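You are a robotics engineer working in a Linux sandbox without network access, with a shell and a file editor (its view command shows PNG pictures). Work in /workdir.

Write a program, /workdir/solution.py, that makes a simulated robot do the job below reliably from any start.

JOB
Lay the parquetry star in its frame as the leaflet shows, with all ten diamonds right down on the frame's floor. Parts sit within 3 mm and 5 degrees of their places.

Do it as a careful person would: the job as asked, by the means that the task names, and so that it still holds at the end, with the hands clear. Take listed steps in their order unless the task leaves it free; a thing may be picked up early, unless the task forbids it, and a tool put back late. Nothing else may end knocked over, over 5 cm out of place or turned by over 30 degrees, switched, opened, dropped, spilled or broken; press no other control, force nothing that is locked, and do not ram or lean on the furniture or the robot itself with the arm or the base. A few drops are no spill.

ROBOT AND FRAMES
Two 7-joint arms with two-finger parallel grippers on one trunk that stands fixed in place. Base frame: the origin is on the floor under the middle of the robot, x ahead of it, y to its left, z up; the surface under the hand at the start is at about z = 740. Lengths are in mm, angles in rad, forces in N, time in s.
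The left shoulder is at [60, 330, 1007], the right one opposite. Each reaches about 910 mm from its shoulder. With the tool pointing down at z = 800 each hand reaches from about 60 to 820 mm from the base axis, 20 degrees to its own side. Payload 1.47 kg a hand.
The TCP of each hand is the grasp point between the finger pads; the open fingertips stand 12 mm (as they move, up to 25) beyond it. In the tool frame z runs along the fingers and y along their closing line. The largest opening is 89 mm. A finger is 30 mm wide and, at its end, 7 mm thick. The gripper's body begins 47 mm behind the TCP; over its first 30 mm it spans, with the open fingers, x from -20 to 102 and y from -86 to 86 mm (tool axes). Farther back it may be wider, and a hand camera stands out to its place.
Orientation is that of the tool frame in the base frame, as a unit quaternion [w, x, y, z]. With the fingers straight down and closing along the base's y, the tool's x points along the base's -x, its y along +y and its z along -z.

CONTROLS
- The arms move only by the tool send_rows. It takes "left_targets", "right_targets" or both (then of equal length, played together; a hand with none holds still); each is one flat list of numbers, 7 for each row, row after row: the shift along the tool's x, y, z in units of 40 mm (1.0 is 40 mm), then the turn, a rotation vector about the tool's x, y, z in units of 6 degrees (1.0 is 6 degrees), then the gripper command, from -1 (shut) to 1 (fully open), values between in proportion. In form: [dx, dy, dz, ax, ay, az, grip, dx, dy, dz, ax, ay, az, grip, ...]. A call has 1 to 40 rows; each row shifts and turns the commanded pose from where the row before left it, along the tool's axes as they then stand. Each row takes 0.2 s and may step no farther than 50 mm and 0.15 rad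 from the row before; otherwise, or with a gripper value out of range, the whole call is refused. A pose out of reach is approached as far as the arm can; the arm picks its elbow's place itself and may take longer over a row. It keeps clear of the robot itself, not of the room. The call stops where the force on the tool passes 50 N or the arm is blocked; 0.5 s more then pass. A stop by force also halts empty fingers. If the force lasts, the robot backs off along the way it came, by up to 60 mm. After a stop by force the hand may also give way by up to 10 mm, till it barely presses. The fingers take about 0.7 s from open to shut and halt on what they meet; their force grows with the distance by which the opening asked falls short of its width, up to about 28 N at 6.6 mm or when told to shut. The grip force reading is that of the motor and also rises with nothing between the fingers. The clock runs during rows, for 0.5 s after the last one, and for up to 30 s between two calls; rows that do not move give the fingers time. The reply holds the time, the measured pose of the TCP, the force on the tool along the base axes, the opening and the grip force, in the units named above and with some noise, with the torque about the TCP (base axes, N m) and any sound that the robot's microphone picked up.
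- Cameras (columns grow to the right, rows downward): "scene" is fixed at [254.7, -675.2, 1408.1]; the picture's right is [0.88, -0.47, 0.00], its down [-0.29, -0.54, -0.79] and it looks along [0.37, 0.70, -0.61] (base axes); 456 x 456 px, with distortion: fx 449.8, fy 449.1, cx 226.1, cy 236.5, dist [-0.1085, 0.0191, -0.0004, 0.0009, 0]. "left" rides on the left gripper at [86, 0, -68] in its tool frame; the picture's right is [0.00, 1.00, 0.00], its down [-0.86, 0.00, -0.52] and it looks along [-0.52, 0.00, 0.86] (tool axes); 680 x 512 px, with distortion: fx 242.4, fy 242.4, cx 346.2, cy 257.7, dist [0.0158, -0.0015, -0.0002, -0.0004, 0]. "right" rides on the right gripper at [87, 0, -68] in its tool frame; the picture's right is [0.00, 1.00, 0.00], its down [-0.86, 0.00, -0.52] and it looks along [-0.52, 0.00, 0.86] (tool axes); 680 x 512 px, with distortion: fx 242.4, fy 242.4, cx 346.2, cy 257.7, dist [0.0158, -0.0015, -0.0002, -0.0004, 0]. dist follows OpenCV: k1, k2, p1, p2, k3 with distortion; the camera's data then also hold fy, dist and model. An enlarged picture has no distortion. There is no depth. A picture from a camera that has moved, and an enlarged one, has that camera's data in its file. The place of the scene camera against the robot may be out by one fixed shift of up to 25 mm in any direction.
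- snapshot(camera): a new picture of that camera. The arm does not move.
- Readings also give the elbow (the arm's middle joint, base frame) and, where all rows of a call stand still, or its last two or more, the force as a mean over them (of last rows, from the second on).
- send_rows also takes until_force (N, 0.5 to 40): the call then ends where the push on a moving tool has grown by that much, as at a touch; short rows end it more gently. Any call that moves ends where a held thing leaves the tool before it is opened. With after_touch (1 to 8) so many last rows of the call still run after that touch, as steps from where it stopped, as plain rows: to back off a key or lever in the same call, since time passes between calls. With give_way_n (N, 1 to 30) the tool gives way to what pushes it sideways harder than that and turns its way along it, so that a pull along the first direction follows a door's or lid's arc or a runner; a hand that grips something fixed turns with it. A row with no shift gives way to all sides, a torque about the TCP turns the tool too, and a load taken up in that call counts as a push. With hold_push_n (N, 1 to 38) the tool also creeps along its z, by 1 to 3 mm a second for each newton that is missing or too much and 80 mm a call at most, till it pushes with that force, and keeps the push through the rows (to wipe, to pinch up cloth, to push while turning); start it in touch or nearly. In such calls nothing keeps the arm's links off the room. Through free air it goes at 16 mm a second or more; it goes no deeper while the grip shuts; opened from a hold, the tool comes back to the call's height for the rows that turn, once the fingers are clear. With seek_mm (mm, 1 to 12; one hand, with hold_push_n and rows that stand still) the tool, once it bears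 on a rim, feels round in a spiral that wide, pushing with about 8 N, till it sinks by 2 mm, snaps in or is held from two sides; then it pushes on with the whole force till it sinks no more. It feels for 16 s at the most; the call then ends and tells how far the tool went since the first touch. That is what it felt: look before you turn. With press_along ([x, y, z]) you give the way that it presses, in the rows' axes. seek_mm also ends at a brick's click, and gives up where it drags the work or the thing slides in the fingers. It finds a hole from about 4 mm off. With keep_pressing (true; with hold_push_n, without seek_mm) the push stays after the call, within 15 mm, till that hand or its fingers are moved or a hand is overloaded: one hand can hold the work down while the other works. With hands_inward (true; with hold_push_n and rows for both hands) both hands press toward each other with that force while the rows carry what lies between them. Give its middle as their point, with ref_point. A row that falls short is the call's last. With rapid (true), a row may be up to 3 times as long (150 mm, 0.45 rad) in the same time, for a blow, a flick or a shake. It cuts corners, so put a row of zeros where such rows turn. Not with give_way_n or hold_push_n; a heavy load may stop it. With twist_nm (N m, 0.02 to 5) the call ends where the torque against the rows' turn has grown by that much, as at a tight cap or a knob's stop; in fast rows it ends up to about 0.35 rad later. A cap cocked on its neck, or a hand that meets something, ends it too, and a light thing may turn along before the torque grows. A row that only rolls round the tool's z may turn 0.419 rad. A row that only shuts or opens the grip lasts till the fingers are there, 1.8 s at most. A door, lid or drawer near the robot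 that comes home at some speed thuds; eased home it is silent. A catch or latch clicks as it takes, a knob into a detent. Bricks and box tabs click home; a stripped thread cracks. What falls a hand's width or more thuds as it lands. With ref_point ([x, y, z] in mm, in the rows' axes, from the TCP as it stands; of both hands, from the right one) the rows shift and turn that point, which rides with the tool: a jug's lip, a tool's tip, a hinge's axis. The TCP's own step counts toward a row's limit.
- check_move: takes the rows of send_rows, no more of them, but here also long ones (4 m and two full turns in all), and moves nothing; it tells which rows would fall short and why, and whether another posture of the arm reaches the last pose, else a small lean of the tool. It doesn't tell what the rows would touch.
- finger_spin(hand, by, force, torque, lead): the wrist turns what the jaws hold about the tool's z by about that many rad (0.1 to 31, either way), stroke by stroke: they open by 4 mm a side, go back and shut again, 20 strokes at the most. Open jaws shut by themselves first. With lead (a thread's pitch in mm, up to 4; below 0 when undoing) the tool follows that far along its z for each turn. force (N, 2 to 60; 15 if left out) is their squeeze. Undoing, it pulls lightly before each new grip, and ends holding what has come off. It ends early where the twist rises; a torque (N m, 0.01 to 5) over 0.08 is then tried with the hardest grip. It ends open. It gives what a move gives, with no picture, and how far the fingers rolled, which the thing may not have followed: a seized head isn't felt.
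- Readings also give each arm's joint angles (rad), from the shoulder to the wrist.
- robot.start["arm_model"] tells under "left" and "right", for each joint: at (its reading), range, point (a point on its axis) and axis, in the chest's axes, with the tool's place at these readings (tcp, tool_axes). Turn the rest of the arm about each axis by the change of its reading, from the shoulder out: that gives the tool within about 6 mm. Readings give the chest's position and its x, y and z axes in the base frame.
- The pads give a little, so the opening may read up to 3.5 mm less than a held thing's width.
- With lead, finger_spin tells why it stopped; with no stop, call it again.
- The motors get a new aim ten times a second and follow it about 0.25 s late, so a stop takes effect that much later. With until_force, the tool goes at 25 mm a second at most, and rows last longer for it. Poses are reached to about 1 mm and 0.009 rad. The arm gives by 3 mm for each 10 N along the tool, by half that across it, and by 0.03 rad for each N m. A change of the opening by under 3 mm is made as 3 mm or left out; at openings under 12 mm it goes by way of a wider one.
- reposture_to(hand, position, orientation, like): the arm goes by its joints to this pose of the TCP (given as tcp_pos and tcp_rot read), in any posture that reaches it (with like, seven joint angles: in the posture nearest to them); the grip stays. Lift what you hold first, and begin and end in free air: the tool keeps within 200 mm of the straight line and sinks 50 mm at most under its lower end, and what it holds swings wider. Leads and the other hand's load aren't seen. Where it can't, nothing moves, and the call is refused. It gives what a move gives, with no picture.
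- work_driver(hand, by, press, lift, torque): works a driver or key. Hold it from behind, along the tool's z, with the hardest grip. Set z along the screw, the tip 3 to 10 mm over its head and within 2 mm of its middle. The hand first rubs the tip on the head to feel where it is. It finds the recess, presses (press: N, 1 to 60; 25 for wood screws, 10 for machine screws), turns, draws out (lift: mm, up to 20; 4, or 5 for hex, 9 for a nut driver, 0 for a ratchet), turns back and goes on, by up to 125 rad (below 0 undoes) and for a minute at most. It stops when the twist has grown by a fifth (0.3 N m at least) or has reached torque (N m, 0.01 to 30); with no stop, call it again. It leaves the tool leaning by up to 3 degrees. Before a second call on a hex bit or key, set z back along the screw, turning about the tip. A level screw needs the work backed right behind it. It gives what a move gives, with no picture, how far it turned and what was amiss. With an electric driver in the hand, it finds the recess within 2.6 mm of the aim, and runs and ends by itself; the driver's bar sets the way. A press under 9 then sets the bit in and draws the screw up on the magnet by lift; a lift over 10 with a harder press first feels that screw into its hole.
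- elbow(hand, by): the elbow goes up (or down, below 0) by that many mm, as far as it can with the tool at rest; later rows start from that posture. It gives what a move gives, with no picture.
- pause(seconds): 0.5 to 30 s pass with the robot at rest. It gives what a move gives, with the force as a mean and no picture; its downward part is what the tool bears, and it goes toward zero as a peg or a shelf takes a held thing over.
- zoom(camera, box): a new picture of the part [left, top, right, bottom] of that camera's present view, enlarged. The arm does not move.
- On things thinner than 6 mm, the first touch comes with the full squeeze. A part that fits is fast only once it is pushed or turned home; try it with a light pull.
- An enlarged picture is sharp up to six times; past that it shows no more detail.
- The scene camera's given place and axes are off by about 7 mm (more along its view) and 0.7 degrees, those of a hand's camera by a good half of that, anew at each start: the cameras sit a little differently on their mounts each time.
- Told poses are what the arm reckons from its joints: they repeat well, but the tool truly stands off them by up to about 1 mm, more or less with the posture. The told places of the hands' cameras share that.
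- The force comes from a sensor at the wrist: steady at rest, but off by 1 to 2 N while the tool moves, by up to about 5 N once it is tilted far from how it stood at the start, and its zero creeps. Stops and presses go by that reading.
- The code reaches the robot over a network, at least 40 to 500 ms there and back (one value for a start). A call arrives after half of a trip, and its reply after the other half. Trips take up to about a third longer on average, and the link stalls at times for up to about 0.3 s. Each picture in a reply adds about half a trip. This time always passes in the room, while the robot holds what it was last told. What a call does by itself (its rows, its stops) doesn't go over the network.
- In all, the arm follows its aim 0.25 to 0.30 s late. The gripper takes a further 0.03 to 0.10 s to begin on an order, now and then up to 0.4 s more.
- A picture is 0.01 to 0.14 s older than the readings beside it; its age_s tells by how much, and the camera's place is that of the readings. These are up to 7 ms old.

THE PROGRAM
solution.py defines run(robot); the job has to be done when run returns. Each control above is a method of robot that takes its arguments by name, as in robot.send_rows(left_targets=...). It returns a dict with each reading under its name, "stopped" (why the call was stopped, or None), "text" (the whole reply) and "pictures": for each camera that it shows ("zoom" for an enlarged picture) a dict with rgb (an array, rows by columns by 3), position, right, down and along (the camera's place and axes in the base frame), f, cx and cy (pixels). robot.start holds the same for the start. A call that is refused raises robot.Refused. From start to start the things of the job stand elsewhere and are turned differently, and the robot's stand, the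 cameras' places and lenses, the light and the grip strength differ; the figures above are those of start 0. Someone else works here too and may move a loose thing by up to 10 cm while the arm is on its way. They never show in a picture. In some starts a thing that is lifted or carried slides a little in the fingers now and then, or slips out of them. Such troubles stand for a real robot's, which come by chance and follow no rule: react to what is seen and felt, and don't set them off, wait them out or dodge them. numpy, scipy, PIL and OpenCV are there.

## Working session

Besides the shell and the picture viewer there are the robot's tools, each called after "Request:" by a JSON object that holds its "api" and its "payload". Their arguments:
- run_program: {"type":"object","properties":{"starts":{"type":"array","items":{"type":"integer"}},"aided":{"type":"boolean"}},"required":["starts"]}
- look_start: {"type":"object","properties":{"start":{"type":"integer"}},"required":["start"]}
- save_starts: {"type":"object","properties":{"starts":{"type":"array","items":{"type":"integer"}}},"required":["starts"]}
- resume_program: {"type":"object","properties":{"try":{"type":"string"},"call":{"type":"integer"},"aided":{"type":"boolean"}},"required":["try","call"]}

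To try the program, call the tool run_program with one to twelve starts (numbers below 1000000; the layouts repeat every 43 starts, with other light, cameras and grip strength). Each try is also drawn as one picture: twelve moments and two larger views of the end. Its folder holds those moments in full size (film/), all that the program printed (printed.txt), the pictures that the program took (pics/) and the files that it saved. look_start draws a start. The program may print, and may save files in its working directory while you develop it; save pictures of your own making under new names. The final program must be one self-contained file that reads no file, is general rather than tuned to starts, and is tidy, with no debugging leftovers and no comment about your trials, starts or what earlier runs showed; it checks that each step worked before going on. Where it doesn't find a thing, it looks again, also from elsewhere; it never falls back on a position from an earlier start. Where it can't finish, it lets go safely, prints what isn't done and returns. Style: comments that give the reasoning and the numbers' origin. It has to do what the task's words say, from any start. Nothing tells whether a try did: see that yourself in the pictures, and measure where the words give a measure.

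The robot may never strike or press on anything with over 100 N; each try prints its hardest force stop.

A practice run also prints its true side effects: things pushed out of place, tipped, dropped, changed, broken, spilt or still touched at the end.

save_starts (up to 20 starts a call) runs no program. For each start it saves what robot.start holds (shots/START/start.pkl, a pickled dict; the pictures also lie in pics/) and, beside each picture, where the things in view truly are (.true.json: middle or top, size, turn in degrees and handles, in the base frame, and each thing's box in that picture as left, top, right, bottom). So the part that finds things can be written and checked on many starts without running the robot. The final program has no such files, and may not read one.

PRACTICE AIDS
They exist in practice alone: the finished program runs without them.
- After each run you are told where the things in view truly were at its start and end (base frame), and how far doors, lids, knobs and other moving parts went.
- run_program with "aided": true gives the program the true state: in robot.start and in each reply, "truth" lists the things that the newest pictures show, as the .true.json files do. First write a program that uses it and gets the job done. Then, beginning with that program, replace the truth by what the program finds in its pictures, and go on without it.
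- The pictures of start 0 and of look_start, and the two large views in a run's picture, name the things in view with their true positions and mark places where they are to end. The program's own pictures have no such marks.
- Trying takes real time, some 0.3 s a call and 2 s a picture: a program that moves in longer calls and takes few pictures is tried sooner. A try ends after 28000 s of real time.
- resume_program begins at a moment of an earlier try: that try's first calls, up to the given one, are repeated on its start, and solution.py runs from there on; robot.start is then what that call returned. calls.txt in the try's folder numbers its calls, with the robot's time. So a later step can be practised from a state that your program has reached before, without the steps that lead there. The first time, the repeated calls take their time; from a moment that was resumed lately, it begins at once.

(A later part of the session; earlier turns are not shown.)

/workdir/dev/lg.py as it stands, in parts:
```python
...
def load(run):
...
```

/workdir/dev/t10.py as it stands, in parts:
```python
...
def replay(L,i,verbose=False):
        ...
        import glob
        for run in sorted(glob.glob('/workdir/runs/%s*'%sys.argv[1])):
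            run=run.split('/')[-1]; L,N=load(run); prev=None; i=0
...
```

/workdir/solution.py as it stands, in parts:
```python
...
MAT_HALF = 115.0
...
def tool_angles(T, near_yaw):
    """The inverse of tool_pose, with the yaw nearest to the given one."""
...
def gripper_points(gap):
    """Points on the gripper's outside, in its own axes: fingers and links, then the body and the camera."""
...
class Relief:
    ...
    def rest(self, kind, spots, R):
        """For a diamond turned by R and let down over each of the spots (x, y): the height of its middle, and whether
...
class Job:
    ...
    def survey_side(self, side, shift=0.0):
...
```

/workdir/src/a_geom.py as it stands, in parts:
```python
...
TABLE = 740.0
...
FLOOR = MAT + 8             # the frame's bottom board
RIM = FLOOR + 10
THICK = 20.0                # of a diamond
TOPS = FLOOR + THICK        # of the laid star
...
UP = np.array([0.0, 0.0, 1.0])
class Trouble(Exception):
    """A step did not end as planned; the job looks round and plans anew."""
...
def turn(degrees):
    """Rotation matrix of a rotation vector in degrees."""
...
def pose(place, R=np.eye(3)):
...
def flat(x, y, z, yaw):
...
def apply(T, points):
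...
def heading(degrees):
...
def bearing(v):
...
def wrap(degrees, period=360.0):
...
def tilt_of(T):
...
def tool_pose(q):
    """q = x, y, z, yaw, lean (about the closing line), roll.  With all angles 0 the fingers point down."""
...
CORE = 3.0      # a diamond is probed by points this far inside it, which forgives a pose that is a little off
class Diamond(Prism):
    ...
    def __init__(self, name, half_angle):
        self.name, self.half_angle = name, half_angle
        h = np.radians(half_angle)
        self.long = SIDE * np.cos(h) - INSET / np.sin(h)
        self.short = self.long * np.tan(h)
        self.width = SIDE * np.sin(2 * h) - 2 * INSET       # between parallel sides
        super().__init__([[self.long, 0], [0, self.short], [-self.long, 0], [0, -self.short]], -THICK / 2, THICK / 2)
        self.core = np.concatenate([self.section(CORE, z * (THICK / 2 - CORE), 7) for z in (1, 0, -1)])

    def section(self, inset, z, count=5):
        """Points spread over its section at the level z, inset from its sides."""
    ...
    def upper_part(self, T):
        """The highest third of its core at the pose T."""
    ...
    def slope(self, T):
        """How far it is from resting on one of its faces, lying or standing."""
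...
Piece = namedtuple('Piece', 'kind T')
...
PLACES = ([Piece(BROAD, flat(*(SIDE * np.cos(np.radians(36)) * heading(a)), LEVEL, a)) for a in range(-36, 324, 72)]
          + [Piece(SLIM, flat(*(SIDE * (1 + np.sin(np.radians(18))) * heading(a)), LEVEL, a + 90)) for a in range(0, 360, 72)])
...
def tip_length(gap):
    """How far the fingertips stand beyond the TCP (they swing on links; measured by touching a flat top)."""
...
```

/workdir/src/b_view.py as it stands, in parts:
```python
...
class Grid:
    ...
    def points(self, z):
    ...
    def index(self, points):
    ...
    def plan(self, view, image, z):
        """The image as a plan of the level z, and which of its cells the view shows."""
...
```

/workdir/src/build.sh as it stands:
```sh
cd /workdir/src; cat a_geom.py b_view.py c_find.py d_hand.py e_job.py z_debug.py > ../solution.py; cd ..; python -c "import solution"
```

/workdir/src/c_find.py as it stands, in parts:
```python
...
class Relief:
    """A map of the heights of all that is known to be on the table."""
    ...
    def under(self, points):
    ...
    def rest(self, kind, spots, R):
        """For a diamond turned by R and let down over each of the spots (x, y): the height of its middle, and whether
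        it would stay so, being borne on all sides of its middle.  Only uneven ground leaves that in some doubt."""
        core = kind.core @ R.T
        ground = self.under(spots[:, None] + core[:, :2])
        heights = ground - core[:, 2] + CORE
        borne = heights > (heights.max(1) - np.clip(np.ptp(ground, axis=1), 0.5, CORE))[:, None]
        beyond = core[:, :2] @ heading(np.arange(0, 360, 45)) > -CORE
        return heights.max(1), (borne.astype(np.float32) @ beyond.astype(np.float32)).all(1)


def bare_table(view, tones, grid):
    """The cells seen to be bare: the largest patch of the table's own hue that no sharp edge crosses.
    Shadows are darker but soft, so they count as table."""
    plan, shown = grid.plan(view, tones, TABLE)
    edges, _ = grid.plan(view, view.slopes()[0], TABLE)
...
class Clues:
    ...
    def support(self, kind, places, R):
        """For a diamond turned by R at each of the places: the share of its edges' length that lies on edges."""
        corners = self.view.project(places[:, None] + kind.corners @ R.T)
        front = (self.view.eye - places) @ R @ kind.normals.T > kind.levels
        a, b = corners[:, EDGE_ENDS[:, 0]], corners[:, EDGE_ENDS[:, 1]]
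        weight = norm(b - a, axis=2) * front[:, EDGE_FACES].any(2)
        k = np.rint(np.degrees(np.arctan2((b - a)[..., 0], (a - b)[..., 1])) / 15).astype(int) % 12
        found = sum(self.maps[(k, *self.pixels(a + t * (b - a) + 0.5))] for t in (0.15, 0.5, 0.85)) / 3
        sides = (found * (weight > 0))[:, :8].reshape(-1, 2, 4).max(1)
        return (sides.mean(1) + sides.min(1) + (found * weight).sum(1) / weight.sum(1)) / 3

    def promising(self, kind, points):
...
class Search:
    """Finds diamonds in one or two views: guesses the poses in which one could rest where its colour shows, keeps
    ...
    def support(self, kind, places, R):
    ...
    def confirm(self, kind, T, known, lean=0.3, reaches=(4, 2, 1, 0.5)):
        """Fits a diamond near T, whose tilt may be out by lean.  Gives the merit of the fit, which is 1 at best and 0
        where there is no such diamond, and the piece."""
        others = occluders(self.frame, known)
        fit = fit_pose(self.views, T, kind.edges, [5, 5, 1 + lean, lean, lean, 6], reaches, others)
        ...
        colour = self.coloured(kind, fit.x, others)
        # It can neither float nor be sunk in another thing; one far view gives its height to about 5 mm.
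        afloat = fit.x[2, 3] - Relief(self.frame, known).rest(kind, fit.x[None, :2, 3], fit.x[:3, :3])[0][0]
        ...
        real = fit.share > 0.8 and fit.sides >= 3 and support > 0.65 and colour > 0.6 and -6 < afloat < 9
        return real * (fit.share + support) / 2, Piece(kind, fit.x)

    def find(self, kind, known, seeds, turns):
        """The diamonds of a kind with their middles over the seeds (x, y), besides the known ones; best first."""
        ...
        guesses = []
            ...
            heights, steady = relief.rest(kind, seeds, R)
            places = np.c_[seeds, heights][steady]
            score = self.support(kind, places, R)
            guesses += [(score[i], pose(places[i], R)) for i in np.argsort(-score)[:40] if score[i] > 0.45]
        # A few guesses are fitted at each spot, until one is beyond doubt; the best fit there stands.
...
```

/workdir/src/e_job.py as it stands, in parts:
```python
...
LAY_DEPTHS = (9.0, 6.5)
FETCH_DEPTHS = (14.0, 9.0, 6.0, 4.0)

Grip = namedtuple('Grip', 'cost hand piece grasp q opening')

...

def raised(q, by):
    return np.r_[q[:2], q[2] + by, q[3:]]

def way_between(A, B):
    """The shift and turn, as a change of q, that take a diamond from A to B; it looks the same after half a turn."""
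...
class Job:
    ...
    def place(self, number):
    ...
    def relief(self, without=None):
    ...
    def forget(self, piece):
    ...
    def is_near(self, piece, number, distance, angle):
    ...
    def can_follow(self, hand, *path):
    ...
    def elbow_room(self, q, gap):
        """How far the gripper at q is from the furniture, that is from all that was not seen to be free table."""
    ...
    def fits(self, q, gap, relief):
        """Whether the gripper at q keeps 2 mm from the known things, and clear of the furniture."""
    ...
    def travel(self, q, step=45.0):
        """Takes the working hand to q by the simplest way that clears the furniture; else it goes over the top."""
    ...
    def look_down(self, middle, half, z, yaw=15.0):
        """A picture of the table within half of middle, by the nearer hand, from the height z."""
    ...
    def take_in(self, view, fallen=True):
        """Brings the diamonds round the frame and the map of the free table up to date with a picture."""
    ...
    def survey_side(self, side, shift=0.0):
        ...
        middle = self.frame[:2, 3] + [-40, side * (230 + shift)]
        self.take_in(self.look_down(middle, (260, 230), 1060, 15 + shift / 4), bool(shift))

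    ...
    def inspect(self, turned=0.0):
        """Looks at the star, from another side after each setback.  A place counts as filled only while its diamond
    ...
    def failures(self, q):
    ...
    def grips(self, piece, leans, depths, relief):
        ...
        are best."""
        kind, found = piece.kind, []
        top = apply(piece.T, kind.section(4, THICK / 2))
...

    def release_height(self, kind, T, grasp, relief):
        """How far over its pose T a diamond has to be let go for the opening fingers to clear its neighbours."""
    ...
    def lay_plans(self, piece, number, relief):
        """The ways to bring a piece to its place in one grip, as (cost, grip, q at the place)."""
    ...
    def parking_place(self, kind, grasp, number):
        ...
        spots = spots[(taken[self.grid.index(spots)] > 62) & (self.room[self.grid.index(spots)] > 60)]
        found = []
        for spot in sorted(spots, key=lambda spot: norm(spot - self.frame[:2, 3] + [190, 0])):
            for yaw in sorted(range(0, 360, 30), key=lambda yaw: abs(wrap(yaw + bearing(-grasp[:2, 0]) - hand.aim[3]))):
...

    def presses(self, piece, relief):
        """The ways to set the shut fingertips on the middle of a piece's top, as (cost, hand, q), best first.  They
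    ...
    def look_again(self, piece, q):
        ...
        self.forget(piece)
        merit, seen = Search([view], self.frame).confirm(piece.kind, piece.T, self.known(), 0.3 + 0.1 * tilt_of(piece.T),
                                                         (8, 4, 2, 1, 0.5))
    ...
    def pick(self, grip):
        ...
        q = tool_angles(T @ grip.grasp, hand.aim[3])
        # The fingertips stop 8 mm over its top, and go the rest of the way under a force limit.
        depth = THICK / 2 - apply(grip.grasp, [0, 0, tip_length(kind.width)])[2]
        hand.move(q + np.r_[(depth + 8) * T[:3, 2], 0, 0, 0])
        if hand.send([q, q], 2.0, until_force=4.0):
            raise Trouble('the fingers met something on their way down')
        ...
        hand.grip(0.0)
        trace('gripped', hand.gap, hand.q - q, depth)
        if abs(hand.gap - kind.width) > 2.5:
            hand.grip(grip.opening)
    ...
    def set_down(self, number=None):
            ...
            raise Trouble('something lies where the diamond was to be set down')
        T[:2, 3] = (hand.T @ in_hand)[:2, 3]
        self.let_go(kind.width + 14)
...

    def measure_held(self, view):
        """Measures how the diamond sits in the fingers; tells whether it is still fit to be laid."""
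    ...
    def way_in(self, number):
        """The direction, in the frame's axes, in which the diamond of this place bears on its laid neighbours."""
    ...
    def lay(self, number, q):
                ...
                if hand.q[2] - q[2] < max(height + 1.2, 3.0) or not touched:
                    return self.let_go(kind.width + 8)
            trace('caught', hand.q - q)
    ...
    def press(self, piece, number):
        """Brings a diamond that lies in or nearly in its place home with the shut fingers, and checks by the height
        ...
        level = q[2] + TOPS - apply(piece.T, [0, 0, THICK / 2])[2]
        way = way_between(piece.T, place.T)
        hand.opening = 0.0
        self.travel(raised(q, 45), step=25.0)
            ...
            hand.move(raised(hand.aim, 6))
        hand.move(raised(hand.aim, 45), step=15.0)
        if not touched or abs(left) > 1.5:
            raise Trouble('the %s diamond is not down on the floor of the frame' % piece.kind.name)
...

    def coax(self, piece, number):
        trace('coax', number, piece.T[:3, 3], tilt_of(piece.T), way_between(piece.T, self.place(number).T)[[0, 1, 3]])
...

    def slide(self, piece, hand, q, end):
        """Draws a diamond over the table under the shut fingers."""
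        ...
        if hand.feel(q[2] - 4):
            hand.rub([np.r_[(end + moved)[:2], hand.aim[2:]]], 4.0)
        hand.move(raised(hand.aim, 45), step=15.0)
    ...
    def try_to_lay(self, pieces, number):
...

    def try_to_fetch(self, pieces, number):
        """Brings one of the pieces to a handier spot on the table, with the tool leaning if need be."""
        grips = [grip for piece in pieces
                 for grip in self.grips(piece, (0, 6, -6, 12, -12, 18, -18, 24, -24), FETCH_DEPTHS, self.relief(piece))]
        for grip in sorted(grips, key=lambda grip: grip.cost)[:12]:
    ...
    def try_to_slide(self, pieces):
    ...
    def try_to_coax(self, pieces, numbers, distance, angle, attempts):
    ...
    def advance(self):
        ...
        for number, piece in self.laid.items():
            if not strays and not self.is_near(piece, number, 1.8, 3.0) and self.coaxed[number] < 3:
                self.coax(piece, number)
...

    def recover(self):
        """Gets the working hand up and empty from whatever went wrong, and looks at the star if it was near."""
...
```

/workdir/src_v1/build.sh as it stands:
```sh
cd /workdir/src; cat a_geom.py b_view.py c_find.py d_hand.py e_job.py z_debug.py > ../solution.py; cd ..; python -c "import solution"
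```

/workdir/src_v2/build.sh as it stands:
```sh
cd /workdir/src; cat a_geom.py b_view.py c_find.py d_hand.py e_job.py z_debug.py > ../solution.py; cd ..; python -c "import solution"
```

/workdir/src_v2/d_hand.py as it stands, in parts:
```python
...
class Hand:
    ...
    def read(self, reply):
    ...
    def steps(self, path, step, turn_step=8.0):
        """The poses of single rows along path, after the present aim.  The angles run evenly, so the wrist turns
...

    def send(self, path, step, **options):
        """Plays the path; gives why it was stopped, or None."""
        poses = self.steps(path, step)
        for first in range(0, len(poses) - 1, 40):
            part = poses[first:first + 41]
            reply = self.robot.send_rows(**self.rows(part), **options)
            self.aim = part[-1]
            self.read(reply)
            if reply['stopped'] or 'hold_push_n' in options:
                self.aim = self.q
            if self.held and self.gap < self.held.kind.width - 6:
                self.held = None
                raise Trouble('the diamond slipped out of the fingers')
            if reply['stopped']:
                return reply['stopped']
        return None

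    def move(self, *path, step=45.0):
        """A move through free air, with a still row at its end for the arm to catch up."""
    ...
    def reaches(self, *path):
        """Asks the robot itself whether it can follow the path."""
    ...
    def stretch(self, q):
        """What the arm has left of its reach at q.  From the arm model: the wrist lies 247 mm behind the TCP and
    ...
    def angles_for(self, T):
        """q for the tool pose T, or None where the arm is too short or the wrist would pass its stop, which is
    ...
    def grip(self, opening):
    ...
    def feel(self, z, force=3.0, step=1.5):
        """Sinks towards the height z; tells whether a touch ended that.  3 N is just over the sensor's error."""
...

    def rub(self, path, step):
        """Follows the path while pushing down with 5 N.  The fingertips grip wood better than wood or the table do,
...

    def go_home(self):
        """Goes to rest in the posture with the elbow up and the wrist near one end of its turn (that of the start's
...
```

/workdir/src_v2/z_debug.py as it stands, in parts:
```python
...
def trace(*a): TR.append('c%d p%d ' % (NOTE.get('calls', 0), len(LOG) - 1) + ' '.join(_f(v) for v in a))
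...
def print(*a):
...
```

View /workdir/m.png

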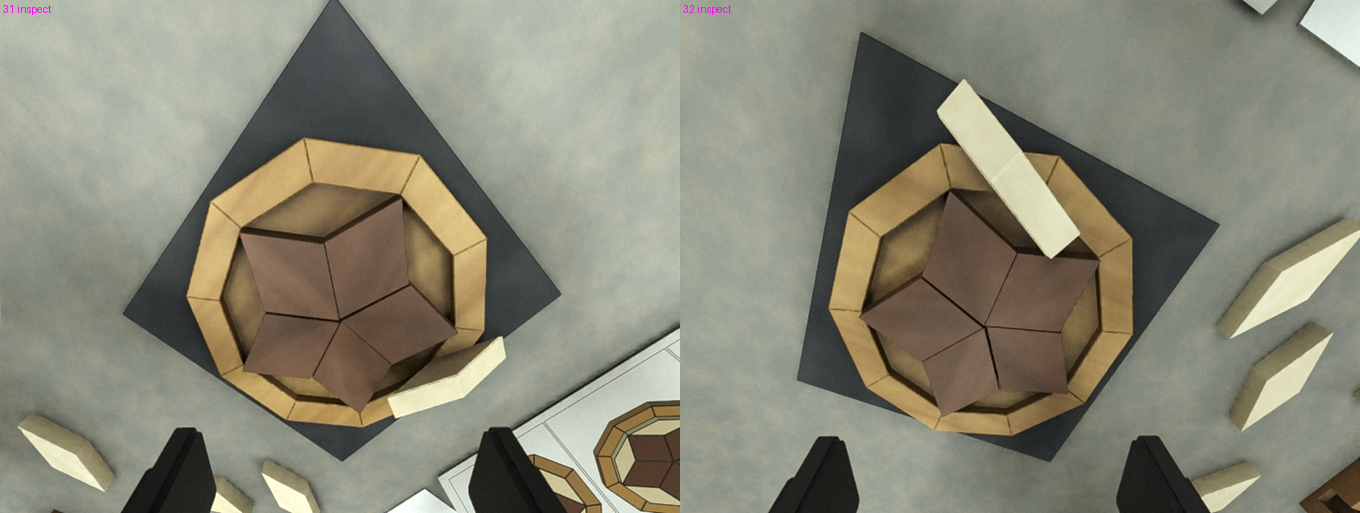

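```bash
cd /workdir && cat > dev/ed.py <<'EOF'
def sub(path, old, new, count=1):
    path='/workdir/src/'+path
    s=open(path).read(); assert old in s, (path, old[:70]); open(path,'w').write(s.replace(old,new,count))
def between(path, start, end, new):
    path='/workdir/src/'+path
    s=open(path).read(); i=s.index(start); j=s.index(end,i) if end else len(s); open(path,'w').write(s[:i]+new+s[j:])
EOF
PYTHONPATH=dev python - <<'EOF'
from ed import *
sub('a_geom.py','''        self.core = np.concatenate([self.section(CORE, z * (THICK / 2 - CORE), 7) for z in (1, 0, -1)])
''','''        self.skin, self.core = (np.concatenate([self.section(inset, z * (THICK / 2 - inset), 6) for z in (1, 0, -1)])
                                for inset in (0, CORE))
''')
sub('c_find.py','''        return heights.max(1), (borne.astype(np.float32) @ beyond.astype(np.float32)).all(1)
''','''        return heights.max(1), (borne.astype(np.float32) @ beyond.astype(np.float32)).all(1)

    def bears(self, kind, T, doubt):
        """Whether a diamond at T neither floats nor is sunk in another thing by more than doubt."""
        skin, core = (points[:, 2] - self.under(points) for points in (apply(T, kind.skin), apply(T, kind.core)))
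        return np.abs(skin).min() < doubt and core.min() > CORE - doubt
''')
sub('c_find.py','''        sides = (found * (weight > 0))[:, :8].reshape(-1, 2, 4).max(1)
        return (sides.mean(1) + sides.min(1) + (found * weight).sum(1) / weight.sum(1)) / 3
''','''        sides = np.ma.array(found, mask=weight == 0)[:, :8].reshape(-1, 2, 4).max(1)
        return (sides.mean(1).data + sides.min(1).data + (found * weight).sum(1) / weight.sum(1)) / 3
''')
between('c_find.py','        # It can neither float','        return real *','''        # Two views give its height to about 1 mm, a single far one to about 5 mm.
        borne = Relief(self.frame, known).bears(kind, fit.x, 2.5 if len(self.views) > 1 else 8.0)
        trace('confirm', kind.name, fit.x[:3, 3], tilt_of(fit.x), fit.share, fit.sides, support, colour, borne)
        real = fit.share > 0.8 and fit.sides >= 3 and support > 0.65 and colour > 0.6 and borne
''')
sub('c_find.py','''            places = np.c_[seeds, heights][steady]
            score = self.support(kind, places, R)
''','''            places = np.c_[seeds, heights][steady]
            score = self.support(kind, places, R) if len(places) else np.zeros(0)
''')
EOF
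sh src/build.sh
cat > dev/t11.py <<'EOF'
# real finds against phantoms: all confirm results in inspect pairs, with one piece of each kind declared missing
from t10 import *
import glob,re
rows=[]
_c=S.Search.confirm
def conf(self,kind,T,known,*a):
    n=len(S.TR); m,p=_c(self,kind,T,known,*a)
    w=S.TR[-1].split(); 
    if w[-1]=='True' and float(w[-2])>0.6:
        e=min([np.linalg.norm(p.T[:3,3]+CUR['d']-t['centre'])+abs(S.tilt_of(p.T)-t['tilt'])/3 for t in CUR['tr'] if t['name'][:4]==kind.name[:4]] or [99])
        rows.append((CUR['id'],kind.name,e,float(w[-5]),float(w[-3]),S.tilt_of(p.T),p.T[2,3]))
    return m,p
S.Search.confirm=conf; CUR={}
_m=S.Job.missing
for run in sorted(glob.glob('/workdir/runs/%s*'%sys.argv[1])):
    run=run.split('/')[-1]; L,N=load(run); prev=None; i=0
    while i<len(L)-1:
        l=L[i]
        if l['tag']=='inspect' and L[i+1]['tag']=='inspect':
            odd=[(t['name'][:2],np.round(t['centre']).astype(int).tolist(),round(t.get('tilt',0))) for t in l['truth'] if 'diamond' in t['name'] and (abs(t['centre'][2]-761)>1 and abs(t['centre'][2]-750)>1 or t.get('tilt',0)>2)]
            if odd!=prev:
                fc=[t for t in L[i+1]['truth'] if 'frame' in t['name']][0]['centre']
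                CUR.update(id=run+' %d'%i,tr=L[i+1]['truth'],d=np.r_[np.array(fc[:2])-l['frame'][:2,3],0])
                S.Job.missing=lambda self,*k:_m(self,*k)+1
                print(run,i,odd,'->',*replay(L,i),flush=True)
            prev=odd; i+=1
        i+=1
pickle.dump(rows,open('/tmp/rows_%s.pkl'%sys.argv[1],'wb'))
EOF
cd dev; export OMP_NUM_THREADS=1 OPENBLAS_NUM_THREADS=1; (timeout 570 python t11.py '014_start[123]' > /tmp/a.txt 2>&1 &) ; timeout 570 python t11.py '014_start[467]' > /tmp/b.txt 2>&1; sleep 5; cat /tmp/a.txt /tmp/b.txt | cut -c1-260
```

```text
014_start1 10 [] -> missing 1 ['broad err [0.4 0.1 0. ] tilt 0/0'] unlaid set() 12s 28
014_start1 14 [('br', [624, 26, 775], 37)] -> missing 1 ['broad err [ 0.1  0.2 -0.4] tilt 38/37'] unlaid set() 17s 37
014_start1 21 [('br', [528, 97, 765], 27)] -> missing 1 ['broad err [-0.3  0.1 -0.8] tilt 28/27'] unlaid set() 23s 38
014_start1 30 [] -> missing 1 ['broad err [-0.4 -0.1  0.2] tilt 0/0'] unlaid set() 30s 58
014_start1 49 [('sl', [604, 62, 767], 9)] -> missing 1 ['slim err [-0.3 -0.6  0.4] tilt 8/9'] unlaid set() 44s 59
014_start1 56 [('sl', [504, -51, 771], 0)] -> missing 1 ['slim err [-0.  -0.7 -0.3] tilt 0/0', 'slim err [ 3.7  1.5 24.1] tilt 88/0'] unlaid set() 52s 81
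014_start2 10 [] -> missing 1 ['broad err [ 0.5 -0.2  0.3] tilt 0/0'] unlaid set() 13s 36
014_start2 28 [('sl', [645, -19, 781], 0)] -> missing 1 ['slim err [-0.4  0.3 -0.6] tilt 0/0'] unlaid set() 41s 76
014_start2 31 [('sl', [670, -27, 775], 90)] -> missing 1 ['slim err [-0.3 -0.2 -0.4] tilt 90/90'] unlaid set() 51s 81
014_start3 21 [] -> missing 1 ['broad err [-10.5  -3.9  19.2] tilt 0/0', 'broad err [-14.8  -6.5  59.2] tilt 65/0'] unlaid set() 20s 53
014_start3 24 [('br', [592, 49, 766], 13)] -> missing 1 ['broad err [ 0.5 -0.1  0.3] tilt 14/13'] unlaid set() 28s 46
014_start3 26 [] -> missing 1 [] unlaid set() 26s 31
014_start3 35 [('sl', [706, 49, 772], 54)] -> missing 1 ['slim err [0.2 0.4 0.3] tilt 56/54'] unlaid set() 37s 80
014_start3 39 [('sl', [654, 117, 771], 16)] -> missing 1 ['slim err [-0.1 -0.2  0.8] tilt 16/16'] unlaid set() 39s 69
014_start3 44 [] -> missing 1 ['broad err [-4.6  0.3 34.4] tilt 58/0', 'slim err [-23.6  -2.   39.5] tilt 54/0'] unlaid set() 34s 101
014_start3 48 [('sl', [578, 90, 771], 44)] -> missing 1 ['slim err [-0.2 -0.  -0.3] tilt 42/44'] unlaid set() 40s 64
014_start3 52 [('sl', [569, -49, 757], 90)] -> missing 1 ['slim err [-0.7 -1.5 -1.6] tilt 87/90'] unlaid set() 45s 68
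014_start4 10 [] -> missing 1 ['broad err [-0.6 -0.7  0.4] tilt 0/0'] unlaid set() 14s 25
014_start4 42 [('sl', [658, 65, 771], 0)] -> missing 1 ['slim err [ 0.3 -0.   0.3] tilt 0/0'] unlaid set() 41s 82
014_start4 44 [('sl', [657, 61, 767], 14)] -> missing 1 ['slim err [ 0.2 -0.1  0.8] tilt 13/14', 'slim err [-2.3  2.9 22.3] tilt 27/0'] unlaid set() 42s 74
014_start4 46 [('sl', [658, 61, 767], 16)] -> missing 1 ['slim err [-1.  -0.1  0.4] tilt 16/16'] unlaid set() 41s 68
014_start4 48 [('sl', [658, 62, 767], 17)] -> missing 1 ['slim err [ 0.6 -0.5  0.3] tilt 16/17'] unlaid set() 43s 81
014_start4 50 [('sl', [659, 62, 767], 17)] -> missing 1 ['slim err [-0.  -0.5  0.3] tilt 16/17'] unlaid set() 42s 76
014_start6 12 [] -> missing 1 ['broad err [-0.4 -0.5  0.4] tilt 0/0'] unlaid set() 17s 36
014_start6 37 [('br', [603, -34, 771], 0)] -> missing 1 ['broad err [-0.3  0.4  0.3] tilt 0/0'] unlaid set() 44s 41
014_start6 55 [('sl', [647, 73, 781], 0)] -> missing 1 ['slim err [-0.8 -0.3  0. ] tilt 0/0'] unlaid set() 42s 77
014_start6 59 [] -> missing 1 ['broad err [-26.2   5.2  35.5] tilt 65/0'] unlaid set() 37s 98
014_start6 70 [('sl', [655, -13, 771], 17)] -> missing 1 ['slim err [ 0.4 -0.  -0.7] tilt 21/17'] unlaid set() 50s 58
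014_start7 12 [] -> missing 1 ['broad err [-0.7 -0.   0.1] tilt 0/0'] unlaid set() 10s 28
014_start7 21 [('br', [626, 6, 766], 14)] -> missing 1 ['broad err [0.9 0.1 0.2] tilt 14/14'] unlaid set() 12s 14
014_start7 26 [] -> missing 1 [] unlaid set() 12s 17
014_start7 40 [('br', [621, -89, 765], 7)] -> missing 1 ['broad err [-0.4 -0.2  0.1] tilt 6/7'] unlaid set() 26s 39
014_start7 44 [('sl', [684, -31, 781], 0)] -> missing 1 ['slim err [-0.2 -0.4  0.2] tilt 0/0'] unlaid set() 32s 74
014_start7 50 [('sl', [647, -22, 781], 0)] -> missing 1 ['slim err [-0.2 -0.4  0.6] tilt 0/0'] unlaid set() 34s 79
```

```bash
cd /workdir/dev; ls /tmp/rows*; python - <<'EOF'
import pickle,glob,collections
for f in glob.glob('/tmp/rows*'):
    R=pickle.load(open(f,'rb')); by=collections.defaultdict(list)
    for r in R: by[r[0]].append(r)
    for k,rs in by.items():
        t=[r for r in rs if r[2]<4]; p=[r for r in rs if r[2]>8]
        b=lambda x: '%s sh %.2f su %.2f tilt %.0f z %.0f'%(lambda r:(r[1],r[3],r[4],r[5],r[6]))(max(x,key=lambda r:r[3]+r[4])) if x else '-'
        print(k,'| true',b(t),'| phantom',b(p))
EOF
python lg.py 014_start3 21 22 44 45
```

```text
/tmp/rows_014_start[123].pkl
014_start1 10 | true broad sh 0.98 su 0.79 tilt 0 z 761 | phantom broad sh 0.75 su 0.45 tilt 62 z 797
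014_start1 14 | true broad sh 0.98 su 0.86 tilt 38 z 775 | phantom broad sh 0.91 su 0.68 tilt 62 z 781
014_start1 21 | true broad sh 0.98 su 0.88 tilt 28 z 764 | phantom broad sh 0.63 su 0.53 tilt 65 z 786
014_start1 30 | true broad sh 1.00 su 0.83 tilt 0 z 761 | phantom broad sh 0.70 su 0.47 tilt 71 z 795
014_start1 49 | true slim sh 1.00 su 0.94 tilt 8 z 767 | phantom slim sh 0.76 su 0.85 tilt 0 z 763
014_start1 56 | true slim sh 1.00 su 0.93 tilt 0 z 771 | phantom slim sh 0.73 su 0.75 tilt 0 z 780
014_start2 10 | true broad sh 0.99 su 0.86 tilt 0 z 761 | phantom broad sh 0.58 su 0.55 tilt 70 z 796
014_start2 28 | true slim sh 1.00 su 0.93 tilt 0 z 780 | phantom broad sh 0.81 su 0.62 tilt 65 z 798
014_start2 31 | true slim sh 0.98 su 0.88 tilt 90 z 775 | phantom slim sh 0.77 su 0.71 tilt 89 z 778
014_start3 21 | true - | phantom broad sh 0.94 su 0.83 tilt 0 z 780
014_start3 24 | true broad sh 0.99 su 0.90 tilt 14 z 766 | phantom broad sh 0.71 su 0.73 tilt 0 z 762
014_start3 26 | true - | phantom broad sh 0.68 su 0.55 tilt 54 z 796
014_start3 35 | true slim sh 0.97 su 0.92 tilt 56 z 772 | phantom broad sh 0.61 su 0.58 tilt 51 z 795
014_start3 39 | true slim sh 1.00 su 0.93 tilt 16 z 772 | phantom slim sh 0.76 su 0.76 tilt 0 z 779
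014_start3 44 | true - | phantom slim sh 0.87 su 0.70 tilt 54 z 800
014_start3 48 | true slim sh 1.00 su 0.91 tilt 42 z 771 | phantom slim sh 0.77 su 0.71 tilt 6 z 780
014_start3 52 | true slim sh 0.98 su 0.88 tilt 87 z 755 | phantom slim sh 0.73 su 0.64 tilt 25 z 785
```

View /workdir/m.png

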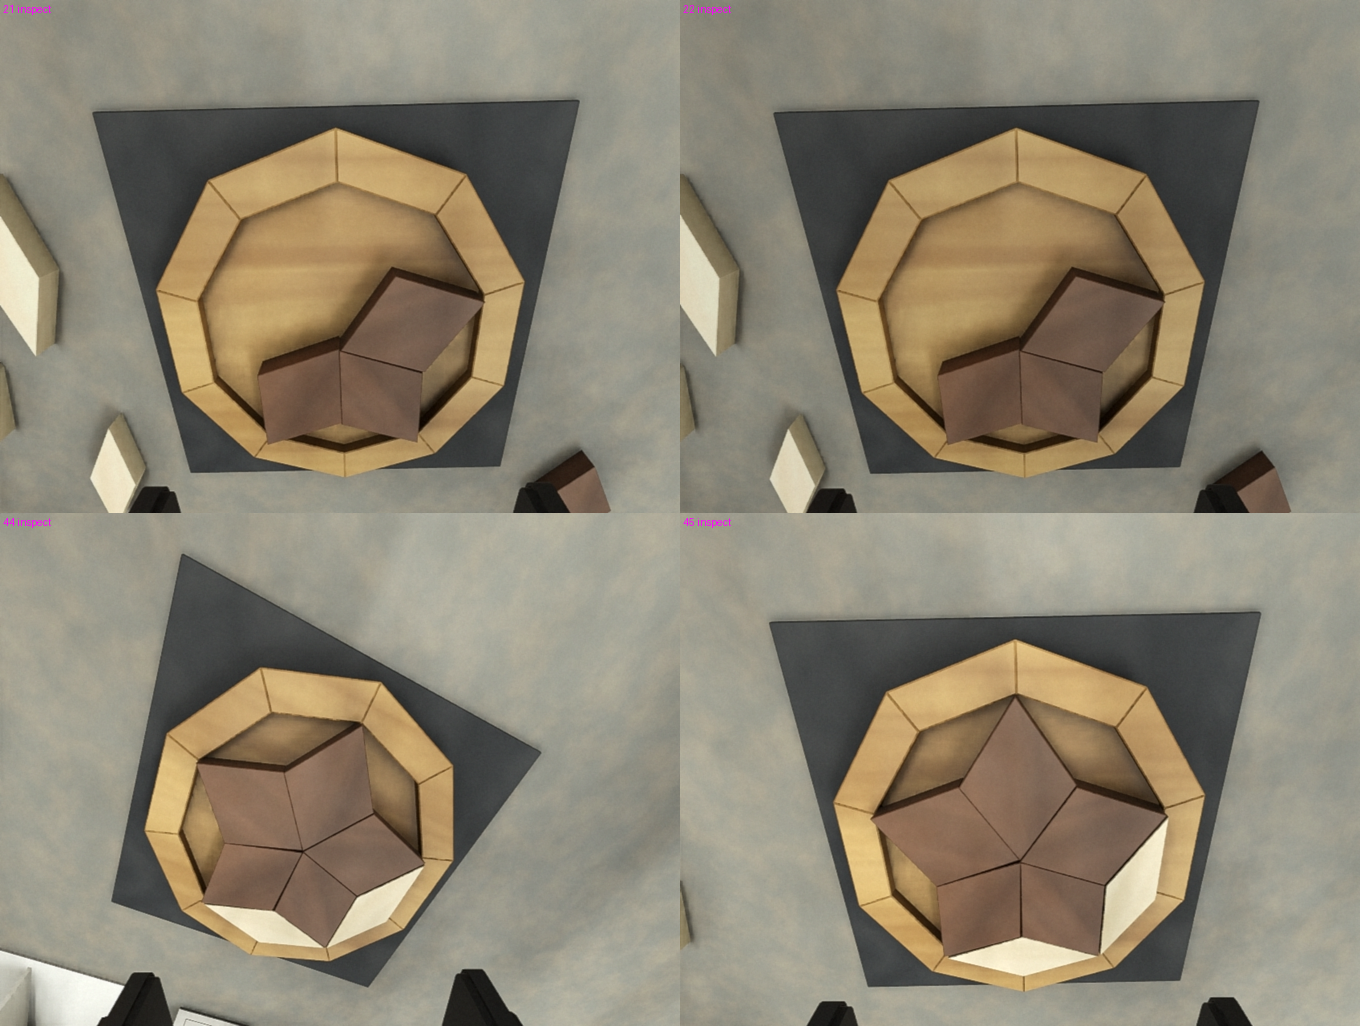

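```bash
cd /workdir && pkill -f t11.py; PYTHONPATH=dev python - <<'EOF'
from ed import *
between('c_find.py','        real = fit.share > 0.8','    def find(','''        # Among other diamonds there are more edges to be mistaken, so one that does not lie low has to show better.
        merit, low = (fit.share + support) / 2, fit.x[2, 3] < TOPS - 5 and tilt_of(fit.x) < 2
        real = merit > (0.75 if low else 0.85) and fit.share > 0.8 and fit.sides >= 3 and colour > 0.6 and borne
        return merit * real, Piece(kind, fit.x)

''')

# ---- hand
between('d_hand.py','    def send(','    def move(','''    def send(self, path, step, **options):
        """Plays the path; gives why it was stopped, or None."""
        poses, gap = self.steps(path, step), self.gap
        for first in range(0, len(poses) - 1, 40):
            part = poses[first:first + 41]
            reply = self.robot.send_rows(**self.rows(part), **options)
            self.aim = part[-1]
            self.read(reply)
            if reply['stopped']:
                self.aim = self.q
            if self.held and self.gap < gap - 6:
                self.held = None
                raise Trouble('the diamond slipped out of the fingers')
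            if reply['stopped']:
                return reply['stopped']
        return None

''')
between('d_hand.py','    def rub(','    def go_home','''    def drag(self, shifts, step):
        """From a touch, presses on by 1.5 mm, which is about 3 N, and goes through the level shifts (x, y).  The
        fingertips grip wood better than wood or the table do, so a diamond under them comes along."""
        self.send([self.aim + np.r_[shift, -1.5, 0, 0, 0] for shift in [(0, 0), (0, 0), *shifts, shifts[-1]]], step)

''')

# ---- job
sub('e_job.py','FETCH_DEPTHS = (14.0, 9.0, 6.0, 4.0)','FETCH_DEPTHS = (14.0, 9.0, 6.0)')
between('e_job.py',"Grip = namedtuple(","def raised(",'''# grasp is the tool's pose on the piece; the fingers close to width, and reach by depth past the face whose normal is out.
Grip = namedtuple('Grip', 'cost hand piece q opening grasp width depth out')


def grasp_pose(kind, face, pad, lean, depth):
    """The tool's pose on a diamond when it comes from one face and a pad lies flat on another."""
    out, across = kind.normals[face], kind.normals[pad]
    R = np.c_[np.cross(out, across), across, -out] @ turn([0, lean, 0])
    return pose((kind.levels[face] - depth) * out - tip_length(2 * kind.levels[pad]) * R[:, 2], R)


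def release_pose(kind, grasp):
    """How a held diamond is put on the table, over the origin.  One that stood on edge is held by its flat faces; it
    is let go at a slant of 45 degrees and falls flat, as a slim one rights itself only from less than 34."""
    R = turn(45 * np.cross(kind.normals[np.argmin(kind.normals @ grasp[:3, 2])], UP))
    return pose([0, 0, TABLE - (kind.corners @ R[2]).min()], R)


''')
sub('e_job.py',"self.take_in(self.look_down(middle, (260, 230), 1060, 15 + shift / 4), bool(shift))",
 "self.take_in(self.look_down(middle, (260, 230), 1060, 15 + shift / 4 + 12 * (self.setbacks % 3)), bool(shift))")
between('e_job.py','        kind, found = piece.kind, []','    def release_height','''        (kind, T), found = piece, []
        top = kind.upper_part(T)
        if (relief.under(top) > top[:, 2] + 2 * CORE).any():
            return found
        faces = [(face, pad) for face, pad in product(range(6), repeat=2)
                 if (face < 4) != (pad < 4) and kind.normals[face] @ T[2, :3] > 0.6]
        for hand, (face, pad), lean, depth in product(self.hands, faces, leans, depths):
            width, reach = 2 * kind.levels[pad], depth - min(abs(lean), 8) / 8
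            grasp = grasp_pose(kind, face, pad, lean, reach)
            q = hand.angles_for(T @ grasp)
            if q is None or hand.stretch(raised(q, 80)) < 3 or self.failures(q) > 1:
                continue
            # Set down at a slant, a deep or leaning grip on its flat faces would bring the lower finger on the table.
            if face < 4 and (depth > 9 or abs(lean) > 12):
                continue
            for extra, cost in ((16, 0), (8, 10)):
                if self.fits(q, width + extra, relief):
                    cost += (norm(q[4:]) + 100 / depth - 100 / depths[0] + 3 * (hand is not self.hand) + 20 * (face < 4)
                             + max(20 - hand.stretch(q), 0) / 4 + max(15 - self.elbow_room(q, width + extra), 0) / 2
                             + 8 * self.failures(q))
                    found.append(Grip(cost, hand, piece, q, width + extra, grasp, width, reach, kind.normals[face]))
                    break
        return sorted(found, key=lambda grip: grip.cost)

''')
between('e_job.py','        found = []\n        for spot in sorted(spots','    def presses(','''        found, release = [], release_pose(kind, grasp)
        for spot in sorted(spots, key=lambda spot: norm(spot - self.frame[:2, 3] + [190, 0])):
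            for yaw in sorted(range(0, 360, 30), key=lambda yaw: abs(wrap(yaw + bearing(-grasp[:2, 0]) - hand.aim[3]))):
                T, lying = flat(*spot, 0, yaw) @ release, Piece(kind, flat(*spot, TABLE + THICK / 2, yaw))
                q = hand.angles_for(T @ grasp)
                if q is None or not self.fits(q, hand.gap + 8, relief):
                    continue
                found.append((T, q))
                if number is None or any(plan[0] < 20 for plan in self.lay_plans(lying, number, relief)):
                    if hand.reaches(raised(q, 60), q):
                        return T, q
                    found.pop()
            if len(found) > 30:
                break
        if not found:
            raise Trouble('there is no room to set a diamond down')
        return found[0]

''')
sub('e_job.py',"0.3 + 0.1 * tilt_of(piece.T),","0.3 + 0.1 * piece.kind.slope(piece.T),")
between('e_job.py','        # The fingertips stop 8 mm over','        if hand.send([q, q]','''        # The fingertips stop 8 mm over its top, and go the rest of the way under a force limit.
        hand.move(q + np.r_[(grip.depth + 8) * T[:3, :3] @ grip.out, 0, 0, 0])
''')
sub('e_job.py',"trace('gripped', hand.gap, hand.q - q, depth)","trace('gripped', hand.gap, hand.q - q, grip.depth)")
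sub('e_job.py',"if abs(hand.gap - kind.width) > 2.5:","if abs(hand.gap - grip.width) > 2.5:")
between('e_job.py','        T[:2, 3] = (hand.T @ in_hand)[:2, 3]','    def measure_held','''        self.last_seen = T[:2, 3] = (hand.T @ in_hand)[:2, 3]
        self.let_go()
        if tilt_of(T) < 2:
            self.loose.append(Piece(kind, T))

    def let_go(self):
        """Opens by 4 mm a side and draws the fingers straight out."""
        hand = self.hand
        hand.held = None
        hand.grip(hand.gap + 8)
        clear = hand.aim - np.r_[18 * hand.T[:3, 2], 0, 0, 0]
        hand.move(clear, raised(clear, 30), step=12.0)

''')
sub('e_job.py',"return self.let_go(kind.width + 8)","return self.let_go()")
between('e_job.py','        way = way_between(piece.T, place.T)\n        hand.opening = 0.0','        hand.move(raised(hand.aim, 45), step=15.0)\n        if not touched or abs','''        way = way_between(piece.T, place.T)[:2]
        if way.any():
            # A fingertip cannot turn it, but drawn 1 mm farther, against its neighbours, it is squared up by them.
            way += (self.frame[:3, :3] @ self.way_in(number))[:2]
        hand.opening = 0.0
        self.travel(raised(q, 45), step=25.0)
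        hand.move(raised(q, 16), step=10.0)
        for radius in (1.5, 2.5, None):
            touched = hand.feel(level - 5, 3.0 if way.any() else 5.0)
            left = hand.q[2] - level
            trace('press', number, touched, way, left)
            if not touched or radius is None or (left < 1.5 and not way.any()):
                break
            # One that is caught on an edge is also worked round a little, till it drops in.
            hand.drag([way] + [way + radius * heading(a) for a in range(0, 360, 30) if left >= 1.5] + [way], 1.0)
            way = np.zeros(2)
            hand.move(raised(hand.aim, 6))
''')
between('e_job.py','    def coax(','    def slide(','''    def shove(self, piece, number):
        """Pushes a diamond that has landed on the rim in from outside, by its foot, as a push on its top would tip
        it into the hollow and wedge it.  Tells whether there was a way to."""
        kind, T = self.place(number)
        out = heading(bearing(T[:2, 3] - self.frame[:2, 3]))
        foot, home = (apply(at, kind.corners[4:])[:, :2] for at in (piece.T, T))
        if piece.T[2, 3] < T[2, 3] + 2 or (foot - home).mean(0) @ out < 1.5:
            return False
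        # The narrow side of the fingertips lies 15 mm from their middle.  It starts 5 mm off and ends 1 mm in.
        corner = foot[np.argmax(foot @ out)]
        way = np.r_[((home @ out).max() - corner @ out - 6) * out, 0, 0, 0, 0]
        for hand, half_turn in product(sorted(self.hands, key=lambda hand: hand is not self.hand), (0, 180)):
            q = hand.angles_for(tool_pose([*(corner + 20 * out), RIM + 2 + tip_length(0), bearing(out) + half_turn, 0, 0]))
            if q is None or not self.fits(q, 0, self.relief(piece)) or not self.can_follow(hand, raised(q, 60), q, q + way):
                continue
            self.forget(piece)
            hand.opening = 0.0
            self.travel(raised(q, 60), step=25.0)
            hand.move(raised(q, 32), step=15.0)
            if not hand.feel(q[2], 3.0, 3.0):
                stopped = hand.send([q + way] * 2, 0.8, until_force=4.0)
                trace('shoved', stopped, way[:2], hand.q - q - way, hand.force)
            hand.move(hand.aim + np.r_[4 * out, 0, 0, 0, 0], raised(q, 60), step=10.0)
            self.inspect()
            return True
        return False

    def coax(self, piece, number):
        trace('coax', number, piece.T[:3, 3], tilt_of(piece.T), way_between(piece.T, self.place(number).T)[[0, 1, 3]])
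        self.coaxed[number] += 1
        if not self.shove(piece, number):
            self.press(piece, number)

''')
sub('e_job.py',"hand.rub([np.r_[(end + moved)[:2], hand.aim[2:]]], 4.0)","hand.drag([(end - q)[:2]], 4.0)")
sub('e_job.py',"def try_to_fetch(self, pieces, number):","def try_to_fetch(self, pieces, number, depths):")
sub('e_job.py',"24, -24), FETCH_DEPTHS, self.relief(piece))]","24, -24), depths, self.relief(piece))]")
between('e_job.py','            if not strays and not self.is_near(piece, number, 1.8','    def recover(','''            if not strays and not self.is_near(piece, number, 1.8, 3.0) and self.coaxed[number] < 4:
                if self.coaxed[number] % 2 and not self.is_near(piece, number, np.inf, 3.0):
                    self.coaxed[number] += 1
                    if self.try_to_lay([piece], number):
                        return True
                self.coax(piece, number)
                return True
        empty = [number for number in range(10) if number not in self.laid]
        if not empty:
            return False
        number, kind = empty[0], PLACES[empty[0]].kind
        pieces = strays or [piece for piece in self.loose if piece.kind is kind]
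        if (self.try_to_coax([p for p in strays if p.T[2, 3] < FLOOR + THICK / 2 + 2], [number], 8, 4, 2)
                or (len(strays) < 2 and self.try_to_lay(pieces, number))
                or self.try_to_fetch(pieces, number, FETCH_DEPTHS)
                or self.try_to_coax(strays, empty, 20, 30, 5)
                or self.try_to_fetch(pieces, number, (4.0,))
                or self.try_to_slide(pieces)):
            return True
        for piece in pieces:
            self.forget(piece)
        self.tried, self.coaxed = [], Counter()
        raise Trouble('no %s diamond can be taken' % kind.name)

''')
EOF
sh src/build.sh; grep -n "^c[0-9]* p3[0-3] " runs/014_start2/trace.txt | head -5;  grep -n "^c[0-9]* p5[23] " runs/014_start3/trace.txt | head -3; grep -n "^c[0-9]* p4[45] " runs/014_start4/trace.txt | head -3; grep -n "^c[0-9]* p6[78] " runs/014_start7/trace.txt | head -3; head -3 runs/014_start2/calls.txt | cut -c1-200
```

```text
210:c196 p30 confirm slim [644.4 -18.4 781.5] 1.31 1.00 4 0.94 1.00 0.34
211:c199 p30 gripped 28.80 [0.4 -0.7 0.8 -0.4 -0.1 0.2] 6.50
212:c200 p30 STOPPED stopped in row 3 (right hand): the held thing left the tool; the commanded pose is now the measured one
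213:c200 p30 PRINT Trying again: the diamond slipped out of the fingers
214:c200 p30 way 1 59.45 75.70
405:c381 p52 frame [-0.2 -0.1 0.0] -0.21 1.00 15
406:c381 p52 way 1 17.24 56.26
407:c383 p53 frame [-0.0 -0.2 -0.2] -0.13 1.00 14
286:c304 p44 frame [-0.0 0.3 0.1] -0.10 0.98 18
287:c304 p44 way 1 34.02 81.38
288:c306 p45 frame [0.3 0.1 0.1] -0.03 0.98 19
726:c485 p67 frame [0.3 -0.3 0.3] -0.08 0.91 15
727:c485 p67 way 1 58.07 31.09
728:c487 p68 frame [0.5 -0.4 0.3] -0.05 0.89 15
1 2.3 s reposture_to
2 4.4 s reposture_to
3 7.0 s send_rows
```

```bash
cd /workdir && cat > dev/mkres.py <<'EOF'
# python mkres.py RUN PICTURE: solution.py that goes on from the state at that picture (practice only); prints the call to resume at
from lg import *
import os,re
run,i=sys.argv[1],int(sys.argv[2]); L,N=load(run); l=L[i]
last={x['h']:x for x in L[:i+1]}
st=dict(frame=l['frame'].tolist(),laid={n:T.tolist() for n,T in l['laid'].items()},h=l['h'],yaw=float(l['q'][3]),hands={h:(x['offset'].tolist(),x['mount'].tolist()) for h,x in last.items()})
os.system('sh /workdir/src/build.sh')
open('/workdir/solution.py','a').write('''
INJECT = %s
_st = %r
_ji = Job.__init__
def _j(self, robot):
    _ji(self, robot); NOTE['job'] = self
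    self.frame = np.array(_st['frame']); self.grid = Relief(self.frame, []).grid
    self.bare = np.abs(apply(inv(self.frame), self.grid.points(RIM))[..., :2]).max(2) < MAT_HALF + 4; self.free = self.bare.copy()
    self.laid = {n: Piece(PLACES[n].kind, np.array(T)) for n, T in _st['laid'].items()}
    for h in self.hands:
        h.offset, h.mount = map(np.array, _st['hands'][h.name]); h.calibrated = True
        h.aim = h.rest.copy()
        if h.name == _st['h']: self.hand = h; h.aim[3] = _st['yaw']
        h.read(robot.start); h.aim = h.q
    self.survey_side(self.hand.side); self.survey_side(-self.hand.side); self.inspect()
Job.__init__ = _j
%s
'''%(sys.argv[3] if len(sys.argv)>3 else 0.0,st,open(sys.argv[4]).read() if len(sys.argv)>4 else ''))
print([t.split()[0] for t in open(f'/workdir/runs/{run}/trace.txt') if t.split()[1]=='p%d'%i][:1])
EOF
cd dev && python mkres.py 014_start2 31; cat > /tmp/t.py <<'EOF'
import sys; sys.path.insert(0,'/workdir'); import solution as S, numpy as np
np.set_printoptions(precision=1,suppress=True)
for kind in (S.SLIM,S.BROAD):
  for lean in (0,6,12):
    g=S.grasp_pose(kind,0,4,lean,9-min(lean,8)/8); T=S.release_pose(kind,g)
    print(kind.name,lean,S.tool_angles(T@g,0),S.apply(T@g,S.gripper_points(28))[:,2].min()-S.TABLE, S.apply(T,kind.corners)[:,2].min())
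print(S.grasp_pose(S.SLIM,4,0,8,9), S.release_pose(S.SLIM,S.grasp_pose(S.SLIM,4,0,24,9)))
EOF
python /tmp/t.py
```

```text
['c202']
slim 0 [  6.6  20.3 778.6 162.    0.  -45. ] 6.097908832647249 740.0
slim 6 [  4.3  21.5 779.  166.3   4.2 -45.2] 5.520188288886402 740.0
slim 12 [  1.8  22.2 778.9 170.5   8.5 -45.6] 4.602336685910586 740.0
broad 0 [ 16.3  22.5 791.5 144.    0.  -45. ] 18.94148754197238 740.0
broad 6 [ 14.5  24.4 791.9 148.3   4.2 -45.2] 18.36376699821153 740.0
broad 12 [ 12.3  25.8 791.8 152.5   8.5 -45.6] 17.44591539523583 740.0
[[-0.9  0.3 -0.1  3.3]
 [ 0.3  1.   0.  -1.1]
 [ 0.1  0.  -1.  25.8]
 [ 0.   0.   0.   1. ]] [[  1.   0.   0.   0.]
 [  0.   1.   0.   0.]
 [  0.   0.   1. 750.]
 [  0.   0.   0.   1.]]
```

Request:
{"api": "resume_program", "payload": {"try": "014_start2", "call": 202, "aided": true}}

```text
start 2: the program crashed; ended at 347 s after 0 calls; force stops 0; side effects: none; picture: runs/017_start2/film.png
truly, at the start (base frame, mm): broad diamond middle [473.0, 123.0, 750.0], turned -83.0 degrees; broad diamond middle [424.0, 231.0, 750.0], turned -121.0 degrees; broad diamond middle [581.0, 147.0, 750.0], turned -105.0 degrees; broad diamond middle [712.0, 133.0, 750.0], turned -100.0 degrees; broad diamond middle [683.0, 259.0, 750.0], turned -114.0 degrees; slim diamond middle [495.0, -235.0, 750.0], turned -83.0 degrees; slim diamond middle [502.0, -320.0, 750.0], turned -108.0 degrees; slim diamond middle [625.0, -278.0, 750.0], turned -86.0 degrees; slim diamond middle [685.0, -224.0, 750.0], turned -104.0 degrees; slim diamond middle [682.0, -369.0, 750.0], turned -102.0 degrees; brass finial middle [488.0, 490.0, 895.0], turned -180.0 degrees; top rail middle [600.0, 490.0, 868.0], turned 180.0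 degrees; ten-sided frame middle [585.0, -50.0, 752.0], turned -90.0 degrees; spindle middle [534.0, 490.0, 816.0], turned -180.0 degrees; spindle middle [578.0, 490.0, 816.0], turned 180.0 degrees; spindle middle [622.0, 490.0, 816.0], turned 180.0 degrees
truly, at the end (base frame, mm): broad diamond middle [618.0, -26.0, 761.0], turned -54.0 degrees; broad diamond middle [619.0, -73.0, 761.0], turned -126.0 degrees; broad diamond middle [572.0, -11.0, 761.0], turned -162.0 degrees; broad diamond middle [574.0, -89.0, 761.0], turned -19.0 degrees; broad diamond middle [545.0, -50.0, 761.0], turned -90.0 degrees; slim diamond middle [670.0, -27.0, 775.0], turned -115.0 degrees; slim diamond middle [502.0, -320.0, 750.0], turned -108.0 degrees; slim diamond middle [625.0, -278.0, 750.0], turned -86.0 degrees; slim diamond middle [685.0, -224.0, 750.0], turned -104.0 degrees; slim diamond middle [682.0, -369.0, 750.0], turned -102.0 degrees; ten-sided frame middle [585.0, -50.0, 752.0], turned -90.0 degrees; brass finial middle [488.0, 490.0, 895.0], turned -180.0 degrees; spindle middle [534.0, 490.0, 816.0], turned -180.0 degrees; top rail middle [600.0, 490.0, 868.0], turned 180.0 degrees; parquetry leaflet middle [880.0, 94.0, 873.0], turned -91.0 degrees; spindle middle [578.0, 490.0, 816.0], turned 180.0 degrees
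Traceback (most recent call last):
  File "solution.py", line 1580, in run
    NOTE.update(rng=np.random.default_rng(int(np.asarray(robot.start['pictures']['scene']['rgb']).sum())), done=set())
                                                         ~~~~~~~~~~~~~~~~~~~~~~~^^^^^^^^^
KeyError: 'scene'
```

```bash
cd /workdir && sed -i "s/int(np.asarray(robot.start\['pictures'\]\['scene'\]\['rgb'\]).sum())/int(sum(np.asarray(p['rgb']).sum() for p in robot.start['pictures'].values()))/" src/z_debug.py && cd dev && python mkres.py 014_start2 31; sed -n 198,204p ../runs/014_start2/calls.txt
```

```text
['c202']
198 342.8 s send_rows
199 344.4 s send_rows
200 345.6 s send_rows
201 347.4 s send_rows
202 347.4 s zoom
203 351.1 s send_rows
204 351.2 s zoom
```

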